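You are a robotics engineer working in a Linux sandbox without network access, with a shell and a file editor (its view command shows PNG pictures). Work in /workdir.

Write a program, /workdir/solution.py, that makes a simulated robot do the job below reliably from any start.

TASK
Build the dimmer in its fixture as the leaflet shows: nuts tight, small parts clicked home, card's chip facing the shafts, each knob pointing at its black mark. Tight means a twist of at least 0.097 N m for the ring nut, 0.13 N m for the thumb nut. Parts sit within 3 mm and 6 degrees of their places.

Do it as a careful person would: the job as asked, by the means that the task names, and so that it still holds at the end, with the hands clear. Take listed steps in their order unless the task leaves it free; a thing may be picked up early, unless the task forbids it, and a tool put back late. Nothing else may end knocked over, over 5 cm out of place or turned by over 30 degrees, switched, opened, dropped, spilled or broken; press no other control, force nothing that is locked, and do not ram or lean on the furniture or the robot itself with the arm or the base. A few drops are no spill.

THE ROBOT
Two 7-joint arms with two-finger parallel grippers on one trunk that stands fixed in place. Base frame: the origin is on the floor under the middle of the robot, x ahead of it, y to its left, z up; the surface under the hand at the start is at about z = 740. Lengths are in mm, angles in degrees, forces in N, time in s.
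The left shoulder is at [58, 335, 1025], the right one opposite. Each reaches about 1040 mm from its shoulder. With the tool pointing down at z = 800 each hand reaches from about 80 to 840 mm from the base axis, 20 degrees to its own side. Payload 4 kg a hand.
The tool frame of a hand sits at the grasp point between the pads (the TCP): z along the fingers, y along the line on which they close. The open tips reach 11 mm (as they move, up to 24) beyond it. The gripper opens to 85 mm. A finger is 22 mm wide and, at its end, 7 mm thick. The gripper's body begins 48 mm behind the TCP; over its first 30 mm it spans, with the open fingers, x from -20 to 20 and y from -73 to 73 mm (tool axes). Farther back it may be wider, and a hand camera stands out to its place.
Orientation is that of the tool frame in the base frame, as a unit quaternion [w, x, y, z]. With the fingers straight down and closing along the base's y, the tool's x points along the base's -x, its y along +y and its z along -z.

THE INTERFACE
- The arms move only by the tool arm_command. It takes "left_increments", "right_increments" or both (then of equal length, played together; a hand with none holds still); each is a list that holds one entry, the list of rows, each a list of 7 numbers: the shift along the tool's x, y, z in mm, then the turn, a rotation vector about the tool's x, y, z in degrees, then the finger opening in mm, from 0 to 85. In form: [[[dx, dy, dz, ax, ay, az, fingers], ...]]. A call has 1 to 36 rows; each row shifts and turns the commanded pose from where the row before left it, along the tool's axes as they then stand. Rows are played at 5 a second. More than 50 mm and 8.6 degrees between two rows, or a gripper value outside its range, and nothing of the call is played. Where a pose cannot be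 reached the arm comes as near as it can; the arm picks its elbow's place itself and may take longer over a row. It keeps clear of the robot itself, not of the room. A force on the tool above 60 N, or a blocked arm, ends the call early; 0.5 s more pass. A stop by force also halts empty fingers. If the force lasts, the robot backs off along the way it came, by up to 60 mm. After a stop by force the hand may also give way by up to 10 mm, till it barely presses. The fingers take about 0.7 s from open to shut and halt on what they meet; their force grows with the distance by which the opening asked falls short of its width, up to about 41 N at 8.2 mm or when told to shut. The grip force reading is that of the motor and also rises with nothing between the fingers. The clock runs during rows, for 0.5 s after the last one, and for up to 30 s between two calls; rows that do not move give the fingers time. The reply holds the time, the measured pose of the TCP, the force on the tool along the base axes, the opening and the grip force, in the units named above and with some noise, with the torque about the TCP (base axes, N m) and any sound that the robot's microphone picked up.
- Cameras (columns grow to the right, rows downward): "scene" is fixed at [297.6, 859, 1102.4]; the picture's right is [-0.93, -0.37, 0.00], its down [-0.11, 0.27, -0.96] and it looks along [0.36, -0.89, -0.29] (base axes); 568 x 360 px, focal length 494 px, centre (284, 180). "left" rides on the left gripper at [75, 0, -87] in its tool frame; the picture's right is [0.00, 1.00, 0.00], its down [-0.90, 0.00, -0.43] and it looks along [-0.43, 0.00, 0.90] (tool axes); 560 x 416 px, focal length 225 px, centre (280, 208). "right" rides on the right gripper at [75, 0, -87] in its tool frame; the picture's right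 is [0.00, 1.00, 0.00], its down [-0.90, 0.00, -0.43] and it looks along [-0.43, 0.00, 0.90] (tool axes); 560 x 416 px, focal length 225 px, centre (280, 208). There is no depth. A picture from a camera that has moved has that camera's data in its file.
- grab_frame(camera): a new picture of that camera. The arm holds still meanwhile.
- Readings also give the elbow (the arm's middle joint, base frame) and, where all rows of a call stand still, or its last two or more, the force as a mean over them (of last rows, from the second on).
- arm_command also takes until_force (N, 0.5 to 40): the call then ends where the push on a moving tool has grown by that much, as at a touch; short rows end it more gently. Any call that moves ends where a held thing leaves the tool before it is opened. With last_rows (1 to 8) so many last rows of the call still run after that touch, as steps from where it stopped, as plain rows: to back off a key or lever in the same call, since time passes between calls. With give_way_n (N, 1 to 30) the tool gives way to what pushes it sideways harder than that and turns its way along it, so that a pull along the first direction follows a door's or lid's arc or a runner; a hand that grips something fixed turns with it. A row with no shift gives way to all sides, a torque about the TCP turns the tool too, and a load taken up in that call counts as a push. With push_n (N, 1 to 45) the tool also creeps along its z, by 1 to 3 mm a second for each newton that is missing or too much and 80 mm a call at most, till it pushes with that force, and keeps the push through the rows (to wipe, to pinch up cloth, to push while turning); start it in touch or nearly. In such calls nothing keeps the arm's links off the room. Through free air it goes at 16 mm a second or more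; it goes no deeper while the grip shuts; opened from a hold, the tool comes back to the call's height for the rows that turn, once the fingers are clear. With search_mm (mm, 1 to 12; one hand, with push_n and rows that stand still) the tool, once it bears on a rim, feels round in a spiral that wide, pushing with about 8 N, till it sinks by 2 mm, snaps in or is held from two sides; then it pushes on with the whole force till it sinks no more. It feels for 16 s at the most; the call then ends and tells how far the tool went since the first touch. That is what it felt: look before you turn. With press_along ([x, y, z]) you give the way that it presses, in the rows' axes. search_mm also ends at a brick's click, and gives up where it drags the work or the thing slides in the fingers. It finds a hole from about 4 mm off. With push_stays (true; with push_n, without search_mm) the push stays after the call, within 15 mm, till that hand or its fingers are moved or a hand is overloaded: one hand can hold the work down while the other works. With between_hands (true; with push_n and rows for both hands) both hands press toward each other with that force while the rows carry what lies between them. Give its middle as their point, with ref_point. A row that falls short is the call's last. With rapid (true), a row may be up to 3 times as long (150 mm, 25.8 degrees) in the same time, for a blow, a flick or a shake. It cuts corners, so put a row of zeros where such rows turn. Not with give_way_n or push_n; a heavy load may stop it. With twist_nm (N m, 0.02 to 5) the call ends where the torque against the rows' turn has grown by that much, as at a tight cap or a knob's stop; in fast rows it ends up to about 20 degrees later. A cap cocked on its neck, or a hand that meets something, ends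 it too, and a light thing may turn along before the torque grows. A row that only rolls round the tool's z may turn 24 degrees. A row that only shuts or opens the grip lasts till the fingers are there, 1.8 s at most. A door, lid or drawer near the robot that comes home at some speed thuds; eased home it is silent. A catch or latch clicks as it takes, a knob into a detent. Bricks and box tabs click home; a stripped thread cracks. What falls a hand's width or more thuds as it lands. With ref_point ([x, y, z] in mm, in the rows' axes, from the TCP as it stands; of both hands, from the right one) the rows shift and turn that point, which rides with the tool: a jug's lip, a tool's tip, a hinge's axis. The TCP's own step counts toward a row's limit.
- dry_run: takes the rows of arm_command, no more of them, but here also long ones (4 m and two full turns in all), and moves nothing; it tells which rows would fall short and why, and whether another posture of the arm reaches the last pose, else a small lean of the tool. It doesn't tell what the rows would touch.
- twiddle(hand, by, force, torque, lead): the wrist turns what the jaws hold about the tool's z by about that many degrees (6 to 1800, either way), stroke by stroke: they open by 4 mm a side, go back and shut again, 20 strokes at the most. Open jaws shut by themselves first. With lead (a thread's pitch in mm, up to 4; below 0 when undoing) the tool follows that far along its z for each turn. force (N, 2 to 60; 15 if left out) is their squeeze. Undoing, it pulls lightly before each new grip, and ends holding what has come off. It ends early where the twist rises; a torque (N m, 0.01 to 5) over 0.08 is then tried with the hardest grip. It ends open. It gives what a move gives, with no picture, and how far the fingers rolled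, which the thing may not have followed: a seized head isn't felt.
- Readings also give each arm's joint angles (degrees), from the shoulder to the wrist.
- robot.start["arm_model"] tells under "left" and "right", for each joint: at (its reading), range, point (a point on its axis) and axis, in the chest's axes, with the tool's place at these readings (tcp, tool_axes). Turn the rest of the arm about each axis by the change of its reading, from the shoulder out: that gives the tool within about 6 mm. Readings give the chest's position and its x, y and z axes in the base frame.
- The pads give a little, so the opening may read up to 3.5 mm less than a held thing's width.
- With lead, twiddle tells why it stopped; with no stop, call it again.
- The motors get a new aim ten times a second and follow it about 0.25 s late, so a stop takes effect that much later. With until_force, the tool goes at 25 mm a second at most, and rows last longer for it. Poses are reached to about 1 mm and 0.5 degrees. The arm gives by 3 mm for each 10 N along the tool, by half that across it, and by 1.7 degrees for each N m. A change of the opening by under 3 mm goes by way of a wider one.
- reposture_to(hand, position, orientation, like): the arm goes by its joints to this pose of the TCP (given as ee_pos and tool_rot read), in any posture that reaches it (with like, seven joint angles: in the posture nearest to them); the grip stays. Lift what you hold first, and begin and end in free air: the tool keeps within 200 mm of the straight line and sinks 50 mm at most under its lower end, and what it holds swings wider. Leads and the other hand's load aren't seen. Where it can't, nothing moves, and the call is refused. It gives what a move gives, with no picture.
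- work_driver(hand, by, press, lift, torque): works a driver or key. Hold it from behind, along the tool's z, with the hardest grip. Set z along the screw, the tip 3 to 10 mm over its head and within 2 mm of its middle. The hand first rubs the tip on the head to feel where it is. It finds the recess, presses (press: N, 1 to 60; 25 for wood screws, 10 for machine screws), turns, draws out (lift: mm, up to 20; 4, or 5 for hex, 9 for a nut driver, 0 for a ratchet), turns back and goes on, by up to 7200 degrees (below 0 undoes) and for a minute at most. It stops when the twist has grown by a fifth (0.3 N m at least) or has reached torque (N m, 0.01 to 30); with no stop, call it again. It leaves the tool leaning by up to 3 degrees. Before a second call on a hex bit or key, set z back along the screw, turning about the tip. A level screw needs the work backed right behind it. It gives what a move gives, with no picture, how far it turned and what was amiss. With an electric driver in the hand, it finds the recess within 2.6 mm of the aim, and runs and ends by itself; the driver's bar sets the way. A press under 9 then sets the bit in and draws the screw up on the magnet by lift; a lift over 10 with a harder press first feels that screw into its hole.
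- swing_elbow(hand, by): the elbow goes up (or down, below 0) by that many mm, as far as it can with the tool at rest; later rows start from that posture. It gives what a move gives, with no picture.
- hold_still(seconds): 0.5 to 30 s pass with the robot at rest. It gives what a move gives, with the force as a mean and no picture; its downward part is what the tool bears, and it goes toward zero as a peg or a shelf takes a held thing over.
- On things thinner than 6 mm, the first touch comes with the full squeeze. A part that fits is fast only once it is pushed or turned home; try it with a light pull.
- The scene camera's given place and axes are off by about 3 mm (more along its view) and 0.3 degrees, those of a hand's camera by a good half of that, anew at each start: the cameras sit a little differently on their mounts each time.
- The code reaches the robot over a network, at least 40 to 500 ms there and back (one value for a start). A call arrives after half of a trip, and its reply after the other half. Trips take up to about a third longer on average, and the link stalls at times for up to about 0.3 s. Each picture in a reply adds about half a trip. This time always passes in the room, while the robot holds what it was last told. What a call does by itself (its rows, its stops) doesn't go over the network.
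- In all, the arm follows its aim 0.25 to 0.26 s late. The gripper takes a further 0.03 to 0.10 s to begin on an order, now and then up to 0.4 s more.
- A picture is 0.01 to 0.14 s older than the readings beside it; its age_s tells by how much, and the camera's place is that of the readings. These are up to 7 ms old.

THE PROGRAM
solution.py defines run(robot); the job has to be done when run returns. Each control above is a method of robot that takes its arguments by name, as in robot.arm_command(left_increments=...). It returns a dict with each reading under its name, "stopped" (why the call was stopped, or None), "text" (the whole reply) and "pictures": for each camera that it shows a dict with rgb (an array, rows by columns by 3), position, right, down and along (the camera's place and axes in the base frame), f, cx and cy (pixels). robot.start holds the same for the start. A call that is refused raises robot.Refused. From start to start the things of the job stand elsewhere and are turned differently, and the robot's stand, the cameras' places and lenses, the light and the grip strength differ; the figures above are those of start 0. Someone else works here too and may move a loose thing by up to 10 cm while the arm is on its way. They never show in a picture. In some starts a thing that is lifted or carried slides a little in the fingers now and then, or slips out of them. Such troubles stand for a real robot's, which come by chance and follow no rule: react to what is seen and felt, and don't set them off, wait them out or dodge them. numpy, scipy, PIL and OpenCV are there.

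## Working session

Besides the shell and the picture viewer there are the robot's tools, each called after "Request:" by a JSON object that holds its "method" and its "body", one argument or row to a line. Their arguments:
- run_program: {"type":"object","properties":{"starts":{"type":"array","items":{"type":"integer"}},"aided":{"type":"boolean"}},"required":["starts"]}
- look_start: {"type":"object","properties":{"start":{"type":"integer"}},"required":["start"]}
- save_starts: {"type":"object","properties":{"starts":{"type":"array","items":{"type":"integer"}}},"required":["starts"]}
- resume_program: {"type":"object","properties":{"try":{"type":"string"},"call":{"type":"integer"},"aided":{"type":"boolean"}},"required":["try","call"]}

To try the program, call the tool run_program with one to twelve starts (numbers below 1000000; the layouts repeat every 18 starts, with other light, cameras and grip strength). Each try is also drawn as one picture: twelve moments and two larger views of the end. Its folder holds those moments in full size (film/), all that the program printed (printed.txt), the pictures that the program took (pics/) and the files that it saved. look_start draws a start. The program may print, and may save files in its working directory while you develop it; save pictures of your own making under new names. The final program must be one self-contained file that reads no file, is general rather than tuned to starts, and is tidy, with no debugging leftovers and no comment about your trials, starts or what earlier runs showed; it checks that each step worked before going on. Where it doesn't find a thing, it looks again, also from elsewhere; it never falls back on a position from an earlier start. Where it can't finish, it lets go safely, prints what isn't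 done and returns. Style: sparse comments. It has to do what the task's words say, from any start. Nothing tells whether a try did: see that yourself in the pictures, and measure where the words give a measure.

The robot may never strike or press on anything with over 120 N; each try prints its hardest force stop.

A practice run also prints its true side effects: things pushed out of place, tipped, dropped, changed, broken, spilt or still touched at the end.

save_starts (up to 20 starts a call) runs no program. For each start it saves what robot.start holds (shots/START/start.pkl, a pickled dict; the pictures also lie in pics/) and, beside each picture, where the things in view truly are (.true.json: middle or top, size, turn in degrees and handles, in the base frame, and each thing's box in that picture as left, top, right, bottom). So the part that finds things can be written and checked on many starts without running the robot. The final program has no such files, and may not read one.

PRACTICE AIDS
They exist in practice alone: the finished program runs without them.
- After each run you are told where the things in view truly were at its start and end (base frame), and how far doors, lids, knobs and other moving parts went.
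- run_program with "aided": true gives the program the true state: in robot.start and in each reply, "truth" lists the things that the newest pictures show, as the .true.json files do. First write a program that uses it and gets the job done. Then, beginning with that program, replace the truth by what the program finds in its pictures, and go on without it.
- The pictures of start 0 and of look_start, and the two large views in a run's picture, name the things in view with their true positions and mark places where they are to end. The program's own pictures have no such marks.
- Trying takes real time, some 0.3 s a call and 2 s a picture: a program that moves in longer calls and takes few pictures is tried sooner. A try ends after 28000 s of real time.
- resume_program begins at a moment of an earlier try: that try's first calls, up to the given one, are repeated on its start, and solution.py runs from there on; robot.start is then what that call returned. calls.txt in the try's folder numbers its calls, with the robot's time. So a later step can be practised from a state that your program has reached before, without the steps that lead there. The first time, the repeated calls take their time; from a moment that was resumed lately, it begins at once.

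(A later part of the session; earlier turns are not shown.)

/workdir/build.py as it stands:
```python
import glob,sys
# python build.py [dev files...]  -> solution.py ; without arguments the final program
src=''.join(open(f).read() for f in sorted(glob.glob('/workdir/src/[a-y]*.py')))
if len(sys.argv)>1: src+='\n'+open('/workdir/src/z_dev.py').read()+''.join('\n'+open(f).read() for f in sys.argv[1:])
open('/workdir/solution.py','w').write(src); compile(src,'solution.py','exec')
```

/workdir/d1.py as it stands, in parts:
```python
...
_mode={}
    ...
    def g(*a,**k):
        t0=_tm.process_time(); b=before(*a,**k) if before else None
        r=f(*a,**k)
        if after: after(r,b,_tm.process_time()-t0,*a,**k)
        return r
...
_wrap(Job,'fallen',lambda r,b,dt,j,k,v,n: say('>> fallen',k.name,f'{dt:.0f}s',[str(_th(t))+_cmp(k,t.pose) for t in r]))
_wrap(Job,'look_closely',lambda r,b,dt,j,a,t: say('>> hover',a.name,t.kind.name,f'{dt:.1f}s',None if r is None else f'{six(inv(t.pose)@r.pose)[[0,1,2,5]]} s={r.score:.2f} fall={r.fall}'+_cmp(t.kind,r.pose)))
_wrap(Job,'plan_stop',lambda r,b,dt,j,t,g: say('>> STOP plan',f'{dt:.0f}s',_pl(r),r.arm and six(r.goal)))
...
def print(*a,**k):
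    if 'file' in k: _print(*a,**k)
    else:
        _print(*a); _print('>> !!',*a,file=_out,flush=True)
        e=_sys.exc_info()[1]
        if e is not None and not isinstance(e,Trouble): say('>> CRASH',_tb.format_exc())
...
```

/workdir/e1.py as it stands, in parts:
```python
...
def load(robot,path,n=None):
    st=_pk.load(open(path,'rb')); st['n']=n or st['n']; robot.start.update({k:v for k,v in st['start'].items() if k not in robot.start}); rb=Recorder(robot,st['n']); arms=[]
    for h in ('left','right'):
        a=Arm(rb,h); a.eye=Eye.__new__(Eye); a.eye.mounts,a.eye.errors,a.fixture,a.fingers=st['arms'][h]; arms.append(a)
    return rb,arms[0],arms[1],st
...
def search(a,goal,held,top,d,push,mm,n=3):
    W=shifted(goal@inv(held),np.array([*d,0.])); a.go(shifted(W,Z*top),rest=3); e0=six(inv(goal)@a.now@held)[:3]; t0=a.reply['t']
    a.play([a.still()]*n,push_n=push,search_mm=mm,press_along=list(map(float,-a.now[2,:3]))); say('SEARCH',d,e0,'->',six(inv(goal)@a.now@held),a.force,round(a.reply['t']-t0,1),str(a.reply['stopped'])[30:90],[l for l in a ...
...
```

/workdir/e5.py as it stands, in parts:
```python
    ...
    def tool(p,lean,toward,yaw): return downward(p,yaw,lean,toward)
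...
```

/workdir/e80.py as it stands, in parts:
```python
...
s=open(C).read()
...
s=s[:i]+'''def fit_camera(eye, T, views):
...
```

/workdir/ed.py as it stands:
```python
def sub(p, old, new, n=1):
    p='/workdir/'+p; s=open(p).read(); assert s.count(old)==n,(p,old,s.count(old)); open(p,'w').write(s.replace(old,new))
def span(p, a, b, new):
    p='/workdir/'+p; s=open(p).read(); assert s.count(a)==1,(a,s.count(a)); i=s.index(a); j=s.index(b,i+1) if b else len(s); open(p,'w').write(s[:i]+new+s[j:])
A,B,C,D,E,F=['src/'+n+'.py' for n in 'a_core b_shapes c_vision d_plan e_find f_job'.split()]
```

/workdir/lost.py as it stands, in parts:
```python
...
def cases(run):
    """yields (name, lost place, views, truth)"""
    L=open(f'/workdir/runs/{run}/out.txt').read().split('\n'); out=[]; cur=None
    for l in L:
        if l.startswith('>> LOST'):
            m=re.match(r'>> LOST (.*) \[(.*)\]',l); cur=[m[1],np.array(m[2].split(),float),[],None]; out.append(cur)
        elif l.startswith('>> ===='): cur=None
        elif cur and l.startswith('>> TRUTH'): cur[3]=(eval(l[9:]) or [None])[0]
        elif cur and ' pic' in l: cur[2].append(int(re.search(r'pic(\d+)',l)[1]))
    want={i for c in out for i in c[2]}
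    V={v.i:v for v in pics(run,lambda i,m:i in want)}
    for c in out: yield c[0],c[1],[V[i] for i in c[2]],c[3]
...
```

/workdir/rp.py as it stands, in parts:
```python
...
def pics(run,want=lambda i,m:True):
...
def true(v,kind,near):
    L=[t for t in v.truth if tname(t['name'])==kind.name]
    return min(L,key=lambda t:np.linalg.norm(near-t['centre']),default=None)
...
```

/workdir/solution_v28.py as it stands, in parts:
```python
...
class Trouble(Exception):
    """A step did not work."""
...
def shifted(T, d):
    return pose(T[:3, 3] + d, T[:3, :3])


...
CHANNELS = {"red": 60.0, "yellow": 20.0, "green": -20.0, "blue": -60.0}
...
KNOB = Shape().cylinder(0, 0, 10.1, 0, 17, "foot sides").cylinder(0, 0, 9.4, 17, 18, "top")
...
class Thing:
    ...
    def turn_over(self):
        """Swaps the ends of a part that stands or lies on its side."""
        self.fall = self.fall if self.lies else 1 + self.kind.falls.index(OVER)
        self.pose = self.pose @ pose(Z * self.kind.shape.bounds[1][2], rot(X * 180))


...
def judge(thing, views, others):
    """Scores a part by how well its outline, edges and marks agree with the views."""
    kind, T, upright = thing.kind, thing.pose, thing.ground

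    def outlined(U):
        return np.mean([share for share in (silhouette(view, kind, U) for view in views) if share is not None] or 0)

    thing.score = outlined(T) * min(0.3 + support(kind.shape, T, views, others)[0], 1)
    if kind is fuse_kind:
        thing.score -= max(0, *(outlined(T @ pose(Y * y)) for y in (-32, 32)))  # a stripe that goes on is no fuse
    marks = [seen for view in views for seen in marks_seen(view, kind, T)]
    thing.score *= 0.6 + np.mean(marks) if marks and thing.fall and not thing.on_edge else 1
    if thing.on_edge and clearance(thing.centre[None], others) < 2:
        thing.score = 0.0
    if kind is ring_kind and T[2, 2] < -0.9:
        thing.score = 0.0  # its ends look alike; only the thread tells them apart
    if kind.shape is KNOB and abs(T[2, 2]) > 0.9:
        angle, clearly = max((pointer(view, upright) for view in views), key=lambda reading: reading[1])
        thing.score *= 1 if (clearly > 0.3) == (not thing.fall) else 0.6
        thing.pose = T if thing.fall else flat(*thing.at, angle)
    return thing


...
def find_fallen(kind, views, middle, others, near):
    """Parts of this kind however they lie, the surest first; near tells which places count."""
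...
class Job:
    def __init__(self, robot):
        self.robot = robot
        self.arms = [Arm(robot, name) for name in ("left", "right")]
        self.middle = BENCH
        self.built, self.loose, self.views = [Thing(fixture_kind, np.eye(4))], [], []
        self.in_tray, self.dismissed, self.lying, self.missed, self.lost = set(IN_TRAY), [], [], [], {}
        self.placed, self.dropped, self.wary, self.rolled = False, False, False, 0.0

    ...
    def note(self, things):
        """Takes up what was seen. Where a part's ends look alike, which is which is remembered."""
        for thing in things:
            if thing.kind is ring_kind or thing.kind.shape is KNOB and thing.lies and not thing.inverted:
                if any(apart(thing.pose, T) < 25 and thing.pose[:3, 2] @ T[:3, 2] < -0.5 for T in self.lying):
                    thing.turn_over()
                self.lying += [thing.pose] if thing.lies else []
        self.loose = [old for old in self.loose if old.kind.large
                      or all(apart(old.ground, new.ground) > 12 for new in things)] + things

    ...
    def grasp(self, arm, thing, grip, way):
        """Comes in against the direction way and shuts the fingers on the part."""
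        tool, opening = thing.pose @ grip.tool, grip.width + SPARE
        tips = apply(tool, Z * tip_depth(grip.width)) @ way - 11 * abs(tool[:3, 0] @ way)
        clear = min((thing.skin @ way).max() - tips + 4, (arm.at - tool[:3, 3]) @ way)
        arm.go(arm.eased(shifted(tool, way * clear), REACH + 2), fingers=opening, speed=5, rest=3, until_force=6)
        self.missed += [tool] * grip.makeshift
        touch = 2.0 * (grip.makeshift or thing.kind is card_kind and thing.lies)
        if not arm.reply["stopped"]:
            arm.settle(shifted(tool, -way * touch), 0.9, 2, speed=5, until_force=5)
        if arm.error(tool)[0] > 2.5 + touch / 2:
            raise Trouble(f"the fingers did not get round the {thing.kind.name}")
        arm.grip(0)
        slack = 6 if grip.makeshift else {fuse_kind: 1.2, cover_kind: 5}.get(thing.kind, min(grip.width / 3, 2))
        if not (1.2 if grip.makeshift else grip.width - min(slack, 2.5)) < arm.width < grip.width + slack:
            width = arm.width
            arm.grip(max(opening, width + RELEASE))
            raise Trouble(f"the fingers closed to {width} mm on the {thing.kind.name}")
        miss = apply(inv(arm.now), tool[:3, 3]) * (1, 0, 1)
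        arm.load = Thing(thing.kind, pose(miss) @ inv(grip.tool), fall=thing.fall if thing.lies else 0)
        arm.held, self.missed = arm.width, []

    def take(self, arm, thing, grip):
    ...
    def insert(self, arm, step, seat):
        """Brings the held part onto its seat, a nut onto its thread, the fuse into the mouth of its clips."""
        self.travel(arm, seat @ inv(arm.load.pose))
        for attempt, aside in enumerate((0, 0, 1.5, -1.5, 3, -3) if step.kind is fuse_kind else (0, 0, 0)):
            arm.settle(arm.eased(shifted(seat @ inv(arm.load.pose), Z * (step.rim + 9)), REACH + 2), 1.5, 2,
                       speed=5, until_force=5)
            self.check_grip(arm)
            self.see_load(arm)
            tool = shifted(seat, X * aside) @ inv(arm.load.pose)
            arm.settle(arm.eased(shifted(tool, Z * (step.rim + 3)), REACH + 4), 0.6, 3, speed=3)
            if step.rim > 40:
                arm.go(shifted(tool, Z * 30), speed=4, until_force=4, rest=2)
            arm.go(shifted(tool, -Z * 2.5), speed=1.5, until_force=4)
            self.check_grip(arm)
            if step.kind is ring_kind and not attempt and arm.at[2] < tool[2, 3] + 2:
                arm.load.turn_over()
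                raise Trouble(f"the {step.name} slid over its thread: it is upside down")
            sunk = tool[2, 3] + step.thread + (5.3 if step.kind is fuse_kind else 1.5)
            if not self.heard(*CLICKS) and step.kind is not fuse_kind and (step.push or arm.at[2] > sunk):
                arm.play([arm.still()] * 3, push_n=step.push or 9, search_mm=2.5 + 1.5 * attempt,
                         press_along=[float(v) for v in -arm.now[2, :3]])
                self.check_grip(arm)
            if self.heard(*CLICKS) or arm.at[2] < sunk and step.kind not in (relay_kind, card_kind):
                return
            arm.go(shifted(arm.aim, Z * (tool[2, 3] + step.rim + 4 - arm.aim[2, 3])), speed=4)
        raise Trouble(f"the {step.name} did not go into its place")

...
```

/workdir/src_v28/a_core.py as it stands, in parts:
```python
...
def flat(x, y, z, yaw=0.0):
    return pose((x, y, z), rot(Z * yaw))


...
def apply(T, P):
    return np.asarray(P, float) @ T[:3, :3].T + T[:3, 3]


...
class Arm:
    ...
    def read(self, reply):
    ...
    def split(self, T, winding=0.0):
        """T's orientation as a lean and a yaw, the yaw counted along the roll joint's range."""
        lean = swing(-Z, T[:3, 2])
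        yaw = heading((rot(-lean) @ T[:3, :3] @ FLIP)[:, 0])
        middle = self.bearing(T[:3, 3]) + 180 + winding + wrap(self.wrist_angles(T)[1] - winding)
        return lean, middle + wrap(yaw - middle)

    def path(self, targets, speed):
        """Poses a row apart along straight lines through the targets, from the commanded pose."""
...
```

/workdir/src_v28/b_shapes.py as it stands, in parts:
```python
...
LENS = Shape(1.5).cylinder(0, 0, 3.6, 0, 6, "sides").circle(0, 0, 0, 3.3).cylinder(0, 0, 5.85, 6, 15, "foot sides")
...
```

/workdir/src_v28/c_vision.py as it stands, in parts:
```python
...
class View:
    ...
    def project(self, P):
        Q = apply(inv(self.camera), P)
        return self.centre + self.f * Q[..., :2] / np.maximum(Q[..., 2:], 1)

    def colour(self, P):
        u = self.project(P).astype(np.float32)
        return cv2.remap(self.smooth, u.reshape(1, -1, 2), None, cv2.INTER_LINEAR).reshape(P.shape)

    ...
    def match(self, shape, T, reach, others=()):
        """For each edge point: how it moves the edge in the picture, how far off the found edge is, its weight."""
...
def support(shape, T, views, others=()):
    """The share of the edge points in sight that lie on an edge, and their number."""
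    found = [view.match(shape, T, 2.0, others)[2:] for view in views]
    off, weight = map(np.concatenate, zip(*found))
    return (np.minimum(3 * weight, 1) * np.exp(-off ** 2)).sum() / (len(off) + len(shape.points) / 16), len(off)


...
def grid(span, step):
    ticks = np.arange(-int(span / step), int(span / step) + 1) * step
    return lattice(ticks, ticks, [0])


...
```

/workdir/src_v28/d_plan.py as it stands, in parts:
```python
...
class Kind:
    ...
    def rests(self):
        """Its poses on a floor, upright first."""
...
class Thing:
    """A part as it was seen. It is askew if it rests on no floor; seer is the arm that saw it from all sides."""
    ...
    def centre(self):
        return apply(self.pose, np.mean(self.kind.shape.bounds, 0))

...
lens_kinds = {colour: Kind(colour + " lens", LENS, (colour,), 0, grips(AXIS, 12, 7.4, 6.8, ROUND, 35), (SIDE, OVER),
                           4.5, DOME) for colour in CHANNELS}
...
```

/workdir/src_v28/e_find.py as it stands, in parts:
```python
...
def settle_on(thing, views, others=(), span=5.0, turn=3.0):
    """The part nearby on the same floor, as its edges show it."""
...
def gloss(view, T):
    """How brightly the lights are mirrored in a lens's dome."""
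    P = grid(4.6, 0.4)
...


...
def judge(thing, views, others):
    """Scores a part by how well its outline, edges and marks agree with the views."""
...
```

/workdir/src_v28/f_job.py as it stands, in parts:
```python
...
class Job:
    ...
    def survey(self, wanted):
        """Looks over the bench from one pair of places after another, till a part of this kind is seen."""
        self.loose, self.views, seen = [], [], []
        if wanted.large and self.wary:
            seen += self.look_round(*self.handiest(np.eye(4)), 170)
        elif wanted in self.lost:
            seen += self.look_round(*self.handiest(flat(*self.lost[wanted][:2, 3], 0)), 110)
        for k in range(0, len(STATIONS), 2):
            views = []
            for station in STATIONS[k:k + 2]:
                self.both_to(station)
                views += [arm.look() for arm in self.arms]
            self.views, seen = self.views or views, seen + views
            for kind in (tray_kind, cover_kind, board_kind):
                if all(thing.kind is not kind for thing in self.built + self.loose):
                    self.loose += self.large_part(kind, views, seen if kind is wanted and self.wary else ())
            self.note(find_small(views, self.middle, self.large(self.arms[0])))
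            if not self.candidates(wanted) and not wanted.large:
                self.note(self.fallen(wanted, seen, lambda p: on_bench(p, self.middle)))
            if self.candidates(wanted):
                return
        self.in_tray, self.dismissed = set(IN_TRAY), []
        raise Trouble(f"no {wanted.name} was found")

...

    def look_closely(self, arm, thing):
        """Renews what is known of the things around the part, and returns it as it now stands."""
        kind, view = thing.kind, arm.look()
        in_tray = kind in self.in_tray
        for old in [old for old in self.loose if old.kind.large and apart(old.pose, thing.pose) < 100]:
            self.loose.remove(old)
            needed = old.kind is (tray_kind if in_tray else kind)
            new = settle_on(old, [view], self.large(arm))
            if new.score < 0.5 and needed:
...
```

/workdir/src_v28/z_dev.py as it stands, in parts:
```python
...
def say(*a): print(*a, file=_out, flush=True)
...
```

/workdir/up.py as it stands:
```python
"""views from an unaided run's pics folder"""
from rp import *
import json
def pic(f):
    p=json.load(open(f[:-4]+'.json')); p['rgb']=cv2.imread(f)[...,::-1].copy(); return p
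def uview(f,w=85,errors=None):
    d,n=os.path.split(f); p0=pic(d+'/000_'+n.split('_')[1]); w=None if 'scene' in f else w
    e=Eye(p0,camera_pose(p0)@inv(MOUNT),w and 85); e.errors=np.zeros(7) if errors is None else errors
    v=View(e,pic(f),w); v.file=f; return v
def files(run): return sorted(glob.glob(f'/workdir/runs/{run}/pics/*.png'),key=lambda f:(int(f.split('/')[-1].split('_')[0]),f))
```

View /workdir/v/a.png

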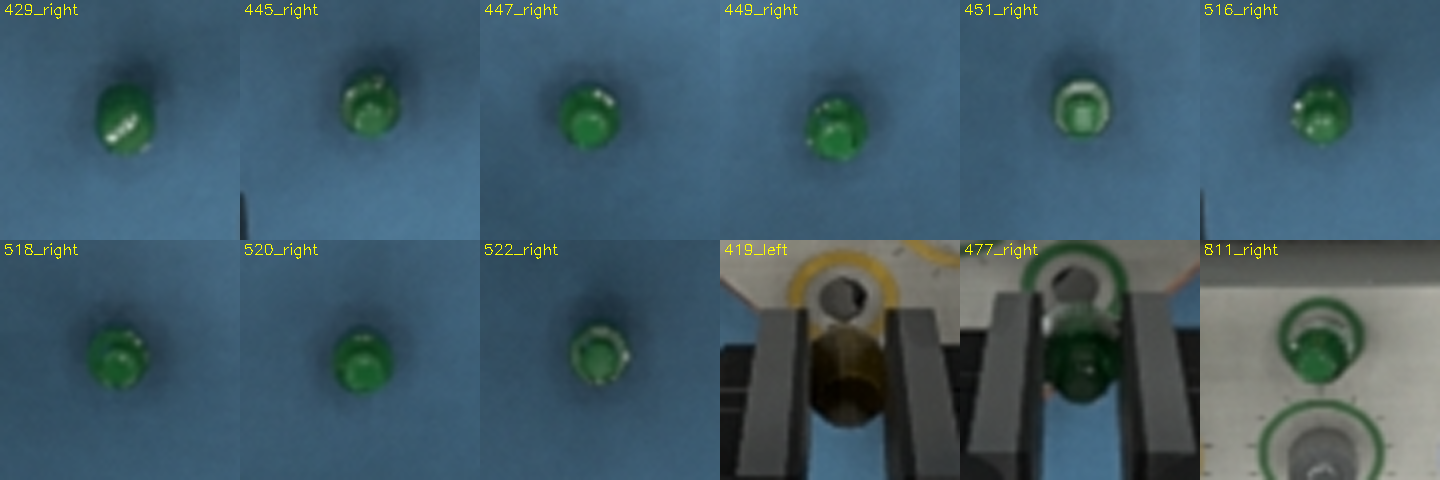

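```bash
cd /workdir && cat rp.py | head -40; ls -la runs/*/calls.pkl | awk '{print $9}' | cut -d/ -f2 | tr '\n' ' '; echo; grep -l "fallen .* lens" runs/*/out.txt | while read f; do echo $f $(ls $(dirname $f)/calls.pkl 2>/dev/null | wc -l) $(grep "fallen .* lens" $f | sed -E "s/^[^[]*\[\"([^\"]*)\".*/\1/" | sed -E "s/\('(\w+) lens', \S+ \S+ ([0-9]+)(, 'fall.')?.*tilt=/\1 \2\3 t/" | tr '\n' ';'); done | cut -c1-260
```

```text
from lib import *
KN={k.name:k for k in (fixture_kind,tray_kind,cover_kind,board_kind,card_kind,fuse_kind,*SMALL)}
MOUNT=pose((75,0,-87),np.stack([Y,unit(np.array([-.9017,0,-.4324])),unit(np.array([-.4324,0,.9017]))],1))
def tname(n): return n.replace(' lamp','').replace('blue relay','relay').replace('dimmer ','').replace('red driver ','').replace('ceramic ','')
def calls(run):
    f=open(f'/workdir/runs/{run}/calls.pkl','rb')
    while 1:
        try: yield pickle.load(f)
        except (EOFError,pickle.UnpicklingError): return
def pics(run,want=lambda i,m:True):
    i=-1; n=-1
    for name,kw,r in calls(run):
        if name=='start': gains={h:Eye(r['pictures'][h],camera_pose(r['pictures'][h])@inv(MOUNT),85).gains if h in r.get('pictures',{}) else np.ones(3) for h in ('left','right')}
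        if name=='meta':
            if want(i,kw):
                p=dict(last['pictures'][kw['arm']]); p['rgb']=cv2.imdecode(p['rgb'],1)[...,::-1]
                e=Eye.__new__(Eye); e.mounts=[kw['mount']]; e.errors=kw['errors']; e.gains=gains[kw['arm']]
                v=View(e,p,kw['width']); v.i=i; v.n=n; v.meta=kw; v.truth=last.get('truth') or []; v.F=kw['fixture']; v.caller=kw['caller']; v.run=run
                if v.F is not None:
                    v.built=[Thing(KN[k],v.F@T) for k,T in kw['built']]; v.loose=[Thing(KN[k],T,s) for k,T,s in kw['loose']]
                    v.large=v.built+[t for t in v.loose if t.kind.shape.radius>50]
                v.load=kw['load'] and Thing(KN[kw['load'][0]],v.tool@kw['load'][1])
                yield v
        else:
            n+=1
            if name=='grab_frame': i+=1; last=r
def true(v,kind,near):
    L=[t for t in v.truth if tname(t['name'])==kind.name]
    return min(L,key=lambda t:np.linalg.norm(near-t['centre']),default=None)
PAL=np.array([(255,0,255),(255,255,255),(0,0,0),(90,90,90),(0,0,255),(0,128,255),(0,255,255),(0,200,0),(255,0,0),(200,150,100)],np.uint8)
def labs(v,u,r=30,size=200):
    x,y=np.maximum(np.asarray(u).astype(int)-r,0); return cv2.resize(PAL[v.labels[y:y+2*r,x:x+2*r]],(size,size),interpolation=0)
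def crop(v,u,r=30,size=200,items=None):
    return draw(v,items or [(KNOB,flat(0,0,0))],size,box=(*(u-r),*(u+r)),plain=not items)
006_start12 006_start16 007_start12 008_start12 009_start12 010_start12 011_start12 012_start12 013_start12 016_start1 016_start10 016_start3 016_start4 016_start5 016_start6 016_start7 016_start8 016_start9 017_start0 018_start1 018_start3 018_start5 018_start7 019_start13 019_start2 019_start7 020_start1 020_start10 020_start16 020_start2 020_start3 020_start4 020_start6 020_start7 020_start8 021_start11 021_start12 021_start13 021_start14 021_start16 021_start17 021_start3 021_start4 021_start5 021_start7 022_start1 022_start10 022_start13 022_start15 022_start17 022_start2 022_start3 022_start6 022_start7 022_start8 022_start9 024_start0 024_start1 024_start11 024_start12 024_start2 024_start3 024_start4 024_start5 024_start6 024_start7 024_start8 024_start9 025_start0 025_start1 025_start11 025_start12 025_start2 025_start3 025_start4 025_start5 025_start6 025_start7 025_start8 025_start9 032_start113 032_start118 032_start203 032_start209 032_start212 032_start213 032_start217 032_start248 032_start251 032_start254 032_start268 032_start289 034_start1004 034_start1008 038_start1003 038_start1008 038_start1011 039_start1003 039_start1008 039_start1011 040_start1002 040_start1003 040_start1004 040_start1005 040_start1006 040_start1007 040_start1008 040_start1009 040_start1010 040_start1011 040_start1012 040_start1013 041_start1002 041_start1003 041_start1004 041_start1005 041_start1006 041_start1007 041_start1008 041_start1009 041_start1010 041_start1011 041_start1012 041_start1013 042_start1002 042_start1003 042_start1004 042_start1005 042_start1006 042_start1008 042_start1009 042_start1011 
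runs/018_start7/out.txt 1 blue 84 t0;
runs/019_start12/out.txt 0 yellow 88, 'fall1' t90;yellow 87, 'fall1' t90;yellow 89 t0;green 96 t0;
runs/019_start9/out.txt 0 red 83, 'fall1' t90;red 80, 'fall1' t90;red 89, 'fall1' t90;red 97 t0;blue 90 t0;
runs/020_start0/out.txt 0 red 81, 'fall2' t180;red 93, 'fall2' t180;red 87, 'fall1' t90;red 91, 'fall1' t90;red 94 t0;
runs/020_start1/out.txt 1 blue 91 t0;
runs/020_start13/out.txt 0 red 92 t0;red 72, 'fall2' t146;red 77, 'fall2' t146;red 87, 'fall2' t164;red 89, 'fall2' t164;
runs/020_start2/out.txt 1 red 92 t0;
runs/020_start3/out.txt 1 green 83 t0;
runs/020_start6/out.txt 1 blue 85 t0;
runs/020_start9/out.txt 0 blue 94, 'fall1' t90;blue 87, 'fall1' t90;blue 58, 'fall1' t90;blue 88, 'fall1' t90;blue 88 t0;
runs/021_start11/out.txt 1 red 94 t0;
runs/021_start13/out.txt 1 red 73, 'fall1' t90;red 81, 'fall1' t90;red 86, 'fall1' t90;red 98 t0;
runs/021_start16/out.txt 1 green 94 t0;
runs/021_start5/out.txt 1 green 88 t0;
runs/022_start10/out.txt 1 yellow 94 t0;
runs/022_start2/out.txt 1 red 90 t0;
runs/023_start0/out.txt 0 yellow 93, 'fall2' t180;yellow 96, 'fall2' t180;yellow 90, 'fall1' t90;yellow 88 t0;
runs/023_start1/out.txt 0 green 82, 'fall1' t90;green 79, 'fall1' t90;green 81, 'fall1' t90;green 91 t0;blue 64, 'fall2' t0;blue 51, 'fall2' t0;blue 77, 'fall1' t90;blue 76, 'fall1' t90;blue 90 t0;
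runs/023_start11/out.txt 0 blue 82 t0;blue 86 t0;
runs/023_start12/out.txt 0 yellow 93 t0;yellow 93 t0;('blue lens', 593, -4, 87, 'fall1');>> fallen blue lens 4s [];blue 76, 'fall1' t90;('blue lens', 594, -4, 88, 'fall1');blue 75, 'fall1' t90;('blue lens', 593, -4, 87, 'fall1');blue 76, 'fall1' t90;('blue len
runs/023_start3/out.txt 0 yellow 41, 'fall1' t180;yellow 93, 'fall2' t180;yellow 92, 'fall2' t180;yellow 88, 'fall1' t90;yellow 86 t0;blue 71, 'fall1' t90;blue 69, 'fall1' t90;('blue lens', 620, -29, 83);
runs/023_start4/out.txt 0 yellow 81, 'fall1' t90;yellow 85, 'fall1' t90;yellow 96 t0;
runs/023_start5/out.txt 0 yellow 64, 'fall1' t0;yellow 82 t0;yellow 67, 'fall1' t89;yellow 65, 'fall1' t89;yellow 63 t89;yellow 63, 'fall1' t89;yellow 67, 'fall1' t89;yellow 65, 'fall1' t89;yellow 67, 'fall1' t89;yellow 67 t89;yellow 68 t89;yellow 85, 'fall1' 
runs/023_start6/out.txt 0 yellow 85, 'fall1' t90;yellow 85, 'fall1' t90;yellow 83 t0;
runs/023_start7/out.txt 0 green 60, 'fall1' t79;green 68, 'fall1' t79;green 81 t0;blue 51, 'fall2' t90;blue 77, 'fall1' t90;blue 85, 'fall1' t90;blue 84 t0;
runs/023_start9/out.txt 0 red 80, 'fall1' t90;red 76, 'fall1' t90;red 84, 'fall1' t90;red 96 t0;green 72, 'fall1' t90;green 91, 'fall1' t90;green 94 t0;
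runs/025_start11/out.txt 1 red 90 t0;
runs/025_start12/out.txt 1 red 78, 'fall1' t30;('red lens', 941, 89, 32);red 53 t30;red 57, 'fall1' t30;red 57, 'fall1' t30;red 57, 'fall1' t29;red 52, 'fall1' t29;red 52, 'fall1' t29;red 55, 'fall1' t27;red 59, 'fall2' t27;red 62, 'fall1' t27;red 59, 'fall1' 
runs/025_start9/out.txt 1 yellow 88, 'fall1' t90;yellow 92, 'fall1' t90;yellow 87 t0;
runs/032_start118/out.txt 1 yellow 87 t0;
runs/032_start212/out.txt 1 blue 59 t0;
runs/032_start248/out.txt 1 blue 74 t0;
runs/032_start251/out.txt 1 yellow 80 t0;green 85 t0;
runs/032_start254/out.txt 1 red 94 t0;blue 83, 'fall2' t0;blue 85 t0;
runs/032_start268/out.txt 1 blue 79 t0;
```

```bash
cd /workdir && cat > t99.py <<'EOF'
from up import *
import re
G=[]
for out in sorted(glob.glob('runs/0[123]*/out.txt')):
    run=out.split('/')[1]; L=open(out).read().split('\n'); fs=[f for f in files(run) if not os.path.basename(f).startswith('000')]; k=-1; err={}
    for i,l in enumerate(L):
        m=re.search(r' pic(\d+)',l)
        if m: k=int(m.group(1))
        m=re.match(r'>> cal (\w+) True .*\[([^\]]*)\]',l)
        if m: err[m.group(1)]=np.array(m.group(2).replace(',',' ').split(),float)
        m=re.match(r""">> fallen (\w+) lens \S+ \["\('\w+ lens', (\S+), (\S+), [^"]*TRUE d=\[([^\]]*)\][^"]*tilt=(\d+)""",l)
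        if m and L[i+1].startswith('>> hover') and int(m.group(5)) in (0,180) and k<len(fs):
            h='left' if 'left' in fs[k] else 'right'
            if all(h in f for f in fs[k-3:k+1]) and len(err.get(h,[]))==7 and abs(np.array(m.group(4).split(),float)).max()<8: G.append((run,m.group(1),(int(m.group(2)),int(m.group(3))),int(m.group(5)),fs[k-3:k+1],err[h]))
fs=files('043_start1016'); ix={int(os.path.basename(f).split('_')[0]):i for i,f in enumerate(fs)}
for n,at in ((445,(498,-140)),(461,(498,-140)),(516,(520,40)),(570,(520,80)),(624,(520,40)),(731,(521,60))):
    G.append(('043_start1016','green',at,180,fs[ix[n]:ix[n]+4],np.zeros(7)))
pickle.dump(G,open('g99.pkl','wb')); print(len(G),sum(g[3]==180 for g in G))
rows=[]
for run,c,at,tilt,F,e in sorted(G,key=lambda g:-g[3]):
    V=[uview(f,85,e) for f in F]; kind=lens_kinds[c]; s=''
    for fall in (0,2):
        best=None
        for z in (740,744):
            t=Thing(kind,flat(*at,z)@kind.rests[fall],1,fall); t=judge(settle_on(t,V,[],4,12),V,[])
            best=t if best is None or t.score>best.score else best
        s+=f' {best.score:.2f} sup{support(LENS,best.pose,V)[0]:.2f}'
        if not fall: up=best
    print(run[:3]+run[9:],c[0],tilt,s,[int(gloss(v,up.pose)) for v in V],flush=True)
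    rows.append(np.hstack([cv2.resize(cv2.getRectSubPix(cv2.imread(v.file),(30,30),tuple(map(float,v.project(up.centre[None])[0]))),(90,90),interpolation=cv2.INTER_CUBIC) for v in V]+[np.zeros((90,6,3),np.uint8)]))
rows+=[rows[0]*0]*(-len(rows)%4)
cv2.imwrite('v/a.png',np.vstack([np.hstack(rows[i:i+4]) for i in range(0,len(rows),4)]))
EOF
time python t99.py
```

```text
18 6
0431016 g 180  0.66 sup0.55 0.76 sup0.60 [12, 18, 24, 40]
0431016 g 180  0.60 sup0.49 0.76 sup0.60 [19, 21, 25, 47]
0431016 g 180  0.61 sup0.50 0.78 sup0.58 [21, 17, 18, 13]
0431016 g 180  0.86 sup0.59 0.76 sup0.60 [33, 20, 42, 18]
0431016 g 180  0.62 sup0.48 0.74 sup0.55 [23, 29, 44, 45]
0431016 g 180  0.60 sup0.51 0.80 sup0.59 [30, 18, 19, 38]
02511 r 0  0.90 sup0.60 0.82 sup0.53 [23, 64, 77, 86]
02512 r 0  0.95 sup0.69 0.85 sup0.58 [74, 93, 98, 102]
0259 y 0  0.82 sup0.52 0.78 sup0.49 [66, 108, 107, 71]
032118 y 0  0.86 sup0.57 0.78 sup0.50 [45, 93, 62, 48]
032212 b 0  0.71 sup0.55 0.53 sup0.49 [48, 137, 90, 81]
032248 b 0  0.76 sup0.56 0.64 sup0.57 [44, 122, 73, 71]
032251 y 0  0.78 sup0.50 0.73 sup0.45 [53, 52, 48, 42]
032251 g 0  0.87 sup0.61 0.82 sup0.62 [51, 56, 78, 64]
032254 r 0  0.95 sup0.66 0.87 sup0.58 [27, 31, 70, 62]
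032254 b 0  0.79 sup0.60 0.83 sup0.62 [103, 99, 92, 58]
032254 b 0  0.83 sup0.62 0.87 sup0.64 [84, 106, 97, 58]
032268 b 0  0.78 sup0.63 0.77 sup0.56 [82, 122, 76, 50]
real	0m9.999s
user	0m9.677s
sys	0m0.183s
```

View /workdir/v/a.png

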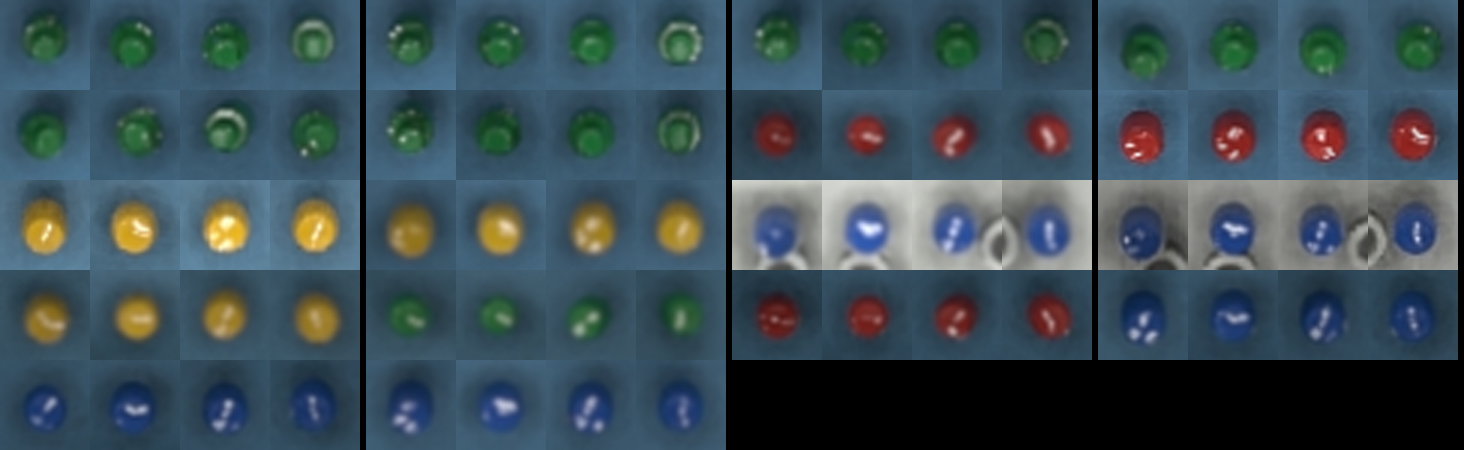

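```bash
cd /workdir && ls runs/020_start0/pics runs/023_start0/pics runs/023_start3/pics 2>&1 | wc -l; grep -m2 -B3 -A1 "fallen .* lens.*tilt=180" runs/023_start0/out.txt | cut -c1-150; grep -m1 ">> cal" runs/023_start0/out.txt runs/021_start11/out.txt; for r in 020_start0 023_start0 021_start11 018_start7; do ls runs/$r/pics | grep -c png; done
```

```text
3
   #488 gra camera=left pic181
   #489 arm l24 t=1620.6 [743.1, -10.3, 816.5] F[0.1, 0.6, -0.1] w84.9 g0.0
   #490 gra camera=left pic182
>> fallen yellow lens 5s ["('yellow lens', 762, 8, 93, 'fall2') TRUE d=[1.  0.4 0.3] yaw=0 tilt=180"]
>> hover left yellow lens 6.0s [ 0.41 -1.88 17.8  -0.  ] s=0.94 fall=2 TRUE d=[1.  0.4 0.3] yaw=0 tilt=180
--
   #497 gra camera=right pic185
   #498 arm r24 t=1652.5 [764.8, -16.7, 815.4] F[-0.7, -0.2, 0.2] w85.3 g0.1
   #499 gra camera=right pic186
>> fallen yellow lens 5s ["('yellow lens', 762, 9, 96, 'fall2') TRUE d=[ 0.6 -0.5  0.3] yaw=0 tilt=180"]
>> hover right yellow lens 5.1s [   0.85   -0.35   -0.   -145.52] s=0.97 fall=2 TRUE d=[ 0.6 -0.5  0.3] yaw=0 tilt=180
runs/023_start0/out.txt:>> cal left True [639.32  -9.95 739.97   0.02   0.05   0.05] [ 1.59 -0.54 -0.22 -0.18 -0.    0.08  0.49]
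runs/021_start11/out.txt:>> cal left True [689.63  40.31 739.71   0.02   0.05   0.03] [-0.11 -0.24 -2.76 -0.05  0.03  0.14  0.9 ]
0
0
0
0ls: cannot access 'runs/020_start0/pics': No such file or directory
ls: cannot access 'runs/023_start0/pics': No such file or directory
ls: cannot access 'runs/021_start11/pics': No such file or directory
ls: cannot access 'runs/018_start7/pics': No such file or directory
```

```bash
cd /workdir && cat > t100.py <<'EOF'
from up import *
def gl(view,T,r,pc):
    P=grid(r,.4); w=view.colour(apply(T,Z*16.5+P[np.linalg.norm(P,axis=1)<r])).min(1)
    return np.percentile(w,pc)-np.percentile(w,30)
def rep(name,kind,V,at,tilt):
    b=[max((judge(settle_on(Thing(kind,flat(*at,z)@kind.rests[f],1,f),V,[],4,12),V,[]) for z in (740,744)),key=lambda t:t.score) for f in (0,2)]
    print(name.ljust(8),kind.name[0],str(tilt).ljust(3),len(V),' | '.join(' '.join('%3d/%3d'%(np.median(g),np.mean(g)) for r,pc in ((4.6,96),(3.6,96),(3.6,99)) for g in [[gl(v,t.ground,r,pc) for v in V]]) for t in b),flush=True)
for run,c,at,tilt,F,e in sorted(pickle.load(open('g99.pkl','rb')),key=lambda g:-g[3]):
    rep(run[:3]+run[9:],lens_kinds[c],[uview(f,85,e) for f in F],at,tilt)
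for run in '018_start1 018_start3 018_start5 018_start7 020_start1 020_start2 020_start3 020_start6 021_start11 021_start13 021_start16 021_start5 022_start10 022_start2'.split():
    try: V=list(pics(run,lambda i,m:'look_closely' in m['caller'] or 'look_round' in m['caller']))
    except Exception as e: print(run,repr(e)[:50]); continue
    for k in lens_kinds.values():
        D={}
        for v in V:
            t=true(v,k,v.tool[:3,3])
            if t and t.get('tilt') in (0,180) and t['centre'][2]<755 and np.linalg.norm(v.tool[:2,3]-t['centre'][:2])<(45 if t['tilt']==0 else 90): D.setdefault((*np.round(t['centre'][:2]),t['tilt']),[]).append(v)
        for (x,y,tilt),W in D.items():
            if len(W)>=4 or tilt: rep(run[:3]+run[9:],k,W[-4:],(x,y),tilt)
EOF
time python t100.py
```

```text
0431016  g 180 4  21/ 23  21/ 24  26/ 28 |  20/ 23  20/ 23  27/ 28
0431016  g 180 4  23/ 28  27/ 27  36/ 36 |  22/ 28  23/ 24  31/ 31
0431016  g 180 4  18/ 17  17/ 17  22/ 22 |  20/ 20  17/ 19  22/ 23
0431016  g 180 4  27/ 29  22/ 23  26/ 27 |  25/ 26  18/ 22  22/ 27
0431016  g 180 4  36/ 35  39/ 35  48/ 43 |  37/ 36  39/ 37  49/ 45
0431016  g 180 4  25/ 26  23/ 23  30/ 32 |  29/ 29  21/ 24  26/ 31
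02511    r 0   4  71/ 63  73/ 66  80/ 72 |  69/ 61  71/ 64  79/ 71
02512    r 0   4  95/ 92 102/103 116/117 |  89/ 84  86/ 82 111/110
0259     y 0   4  89/ 88  97/ 98 106/109 |  89/ 88  99/ 99 107/109
032118   y 0   4  55/ 62  51/ 63  58/ 70 |  48/ 56  50/ 62  57/ 69
032212   b 0   4  85/ 89  90/ 93 100/102 |  93/100  90/102 100/115
032248   b 0   4  72/ 77  77/ 82  90/ 93 |  73/ 81  79/ 85  86/ 92
032251   y 0   4  50/ 49  51/ 51  57/ 56 |  45/ 44  48/ 47  54/ 53
032251   g 0   4  60/ 62  60/ 60  63/ 65 |  60/ 62  60/ 60  64/ 65
032254   r 0   4  46/ 48  50/ 52  55/ 63 |  45/ 46  48/ 51  55/ 62
032254   b 0   4  95/ 88  91/ 87  99/ 95 |  94/ 87  92/ 87 100/ 95
032254   b 0   4  91/ 87  95/ 88 105/ 98 |  88/ 84  85/ 83  99/ 93
032268   b 0   4  79/ 83  73/ 81  81/ 88 |  75/ 80  70/ 80  77/ 87
0185     b 180 1  10/ 10  10/ 10  11/ 11 |  11/ 11   9/  9  10/ 10
0185     b 180 1  15/ 15  10/ 10  12/ 12 |  19/ 19  11/ 11  19/ 19
0185     b 180 1  18/ 18  15/ 15  20/ 20 |  18/ 18  15/ 15  20/ 20
0185     b 180 1  18/ 18  19/ 19  22/ 22 |  18/ 18  17/ 17  20/ 20
0185     b 180 1  19/ 19  16/ 16  21/ 21 |  16/ 16  15/ 15  20/ 20
0187     b 0   4  85/ 89  73/ 85  84/ 96 |  84/ 89  73/ 84  85/ 97
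0201     b 0   4 104/ 93 110/101 129/116 | 105/ 92 111/ 97 130/116
0202     r 0   4  83/ 75  89/ 85 102/ 98 |  82/ 75  85/ 80 100/ 97
0203     g 0   4  79/ 79  82/ 84  91/ 92 |  76/ 77  83/ 82  91/ 91
0206     b 0   4 102/ 98 107/105 121/116 |  97/ 94  95/ 88 115/105
02111    r 0   4  81/ 71  87/ 76  99/ 85 |  81/ 70  90/ 77 101/ 86
02113    r 0   4  96/ 94 105/103 116/114 |  90/ 87  83/ 84  98/ 98
02113    g 0   4  97/ 99 100/100 111/110 |  89/ 91  91/ 90 107/105
02116    g 0   4  79/ 81  88/ 92 111/108 |  79/ 81  87/ 88 109/107
0215     g 0   4  79/ 74  85/ 81  95/ 92 |  79/ 74  75/ 74  87/ 86
02210    y 0   4  72/ 65  78/ 72  84/ 82 |  61/ 59  64/ 60  78/ 72
0222     r 0   4  79/ 72  84/ 78 105/ 96 |  74/ 67  87/ 78 101/ 94
real	0m17.851s
user	0m16.994s
sys	0m0.381s
```

```bash
cd /workdir && cat > /tmp/e.py <<'EOF'
from ed import *
sub(E,'''    if kind.shape is KNOB and abs(T[2, 2]) > 0.9:
''','''    if kind.shape is LENS and abs(T[2, 2]) > 0.9:
        thing.score *= 1 if (np.mean([gloss(view, upright) for view in views]) > 40) == (not thing.fall) else 0.75
    if kind.shape is KNOB and abs(T[2, 2]) > 0.9:
''')
sub(F,'''self.placed, self.dropped, self.wary, self.rolled = False, False, False, 0.0''','''self.placed, self.dropped, self.wary, self.rolled, self.upturned = False, False, False, 0.0, None''')
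sub(F,'''        for thing in things:
            if thing.kind is ring_kind or''','''        for thing in things:
            if thing.kind is self.upturned and not thing.fall:
                thing.turn_over()
            if thing.kind is ring_kind or''')
sub(F,'''        arm.held, self.missed = arm.width, []
''','''        arm.held, self.missed, self.upturned = arm.width, [], None
''')
sub(F,'''        raise Trouble(f"the {step.name} did not go into its place")''','''        if step.kind.shape is LENS:  # one that stands on its dome looks much like an upright one
            self.upturned = step.kind
        raise Trouble(f"the {step.name} did not go into its place")''')
EOF
PYTHONPATH=. python /tmp/e.py
cat > t101.py <<'EOF'
from up import *
for run,c,at,tilt,F,e in sorted(pickle.load(open('g99.pkl','rb')),key=lambda g:-g[3]):
    if run in ('032_start212','032_start248'): continue
    V=[uview(f,85,e) for f in F]
    R=find_fallen(lens_kinds[c],V,np.array([640,0,740.]),[],lambda p:np.linalg.norm(p[:2]-at)<30)
    print(run[:3]+run[9:],tilt,[(t.fall,round(float(t.score),2)) for t in R],end='; ')
EOF
python t101.py
cat > m39.py <<'EOF'
MODES={k:dict(skip=['relay','card','fuse','nut','knob']+[c+' lens' for i,c in enumerate(CHANNELS) if i!=k%4],seed=101,**(dict(invert=['lens']) if k%3 else dict(misfit=1))) for k in range(18)}
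_ins=Job.insert
def _ins2(j,a,s,seat):
    if s.kind.shape is LENS and _mode.pop('misfit',0): say('>> MISFIT'); seat=shifted(seat,Y*17)
    return _ins(j,a,s,seat)
Job.insert=_ins2
EOF
python build.py d1.py m39.py
```

```text
0431016 180 [(2, 0.77)]; 0431016 180 [(2, 0.76)]; 0431016 180 [(2, 0.8)]; 0431016 180 [(2, 0.67)]; 0431016 180 [(2, 0.74)]; 0431016 180 [(2, 0.82)]; 02511 0 [(0, 0.89)]; 02512 0 [(0, 0.96)]; 0259 0 [(0, 0.85)]; 032118 0 [(0, 0.88)]; 032251 0 [(0, 0.81)]; 032251 0 [(0, 0.88)]; 032254 0 [(0, 0.95)]; 032254 0 [(0, 0.79)]; 032254 0 [(0, 0.86)]; 032268 0 [(0, 0.8)]; 
```

```bash
cd /workdir && grep -c "MISFIT" solution.py && grep -n "upturned" src/f_job.py | cut -c1-140; ls runs | tail -1
```

```text
1
56:        self.placed, self.dropped, self.wary, self.rolled, self.upturned = False, False, False, 0.0, None
215:            if thing.kind is self.upturned and not thing.fall:
488:        arm.held, self.missed, self.upturned = arm.width, [], None
584:            self.upturned = step.kind
043_start1025
```

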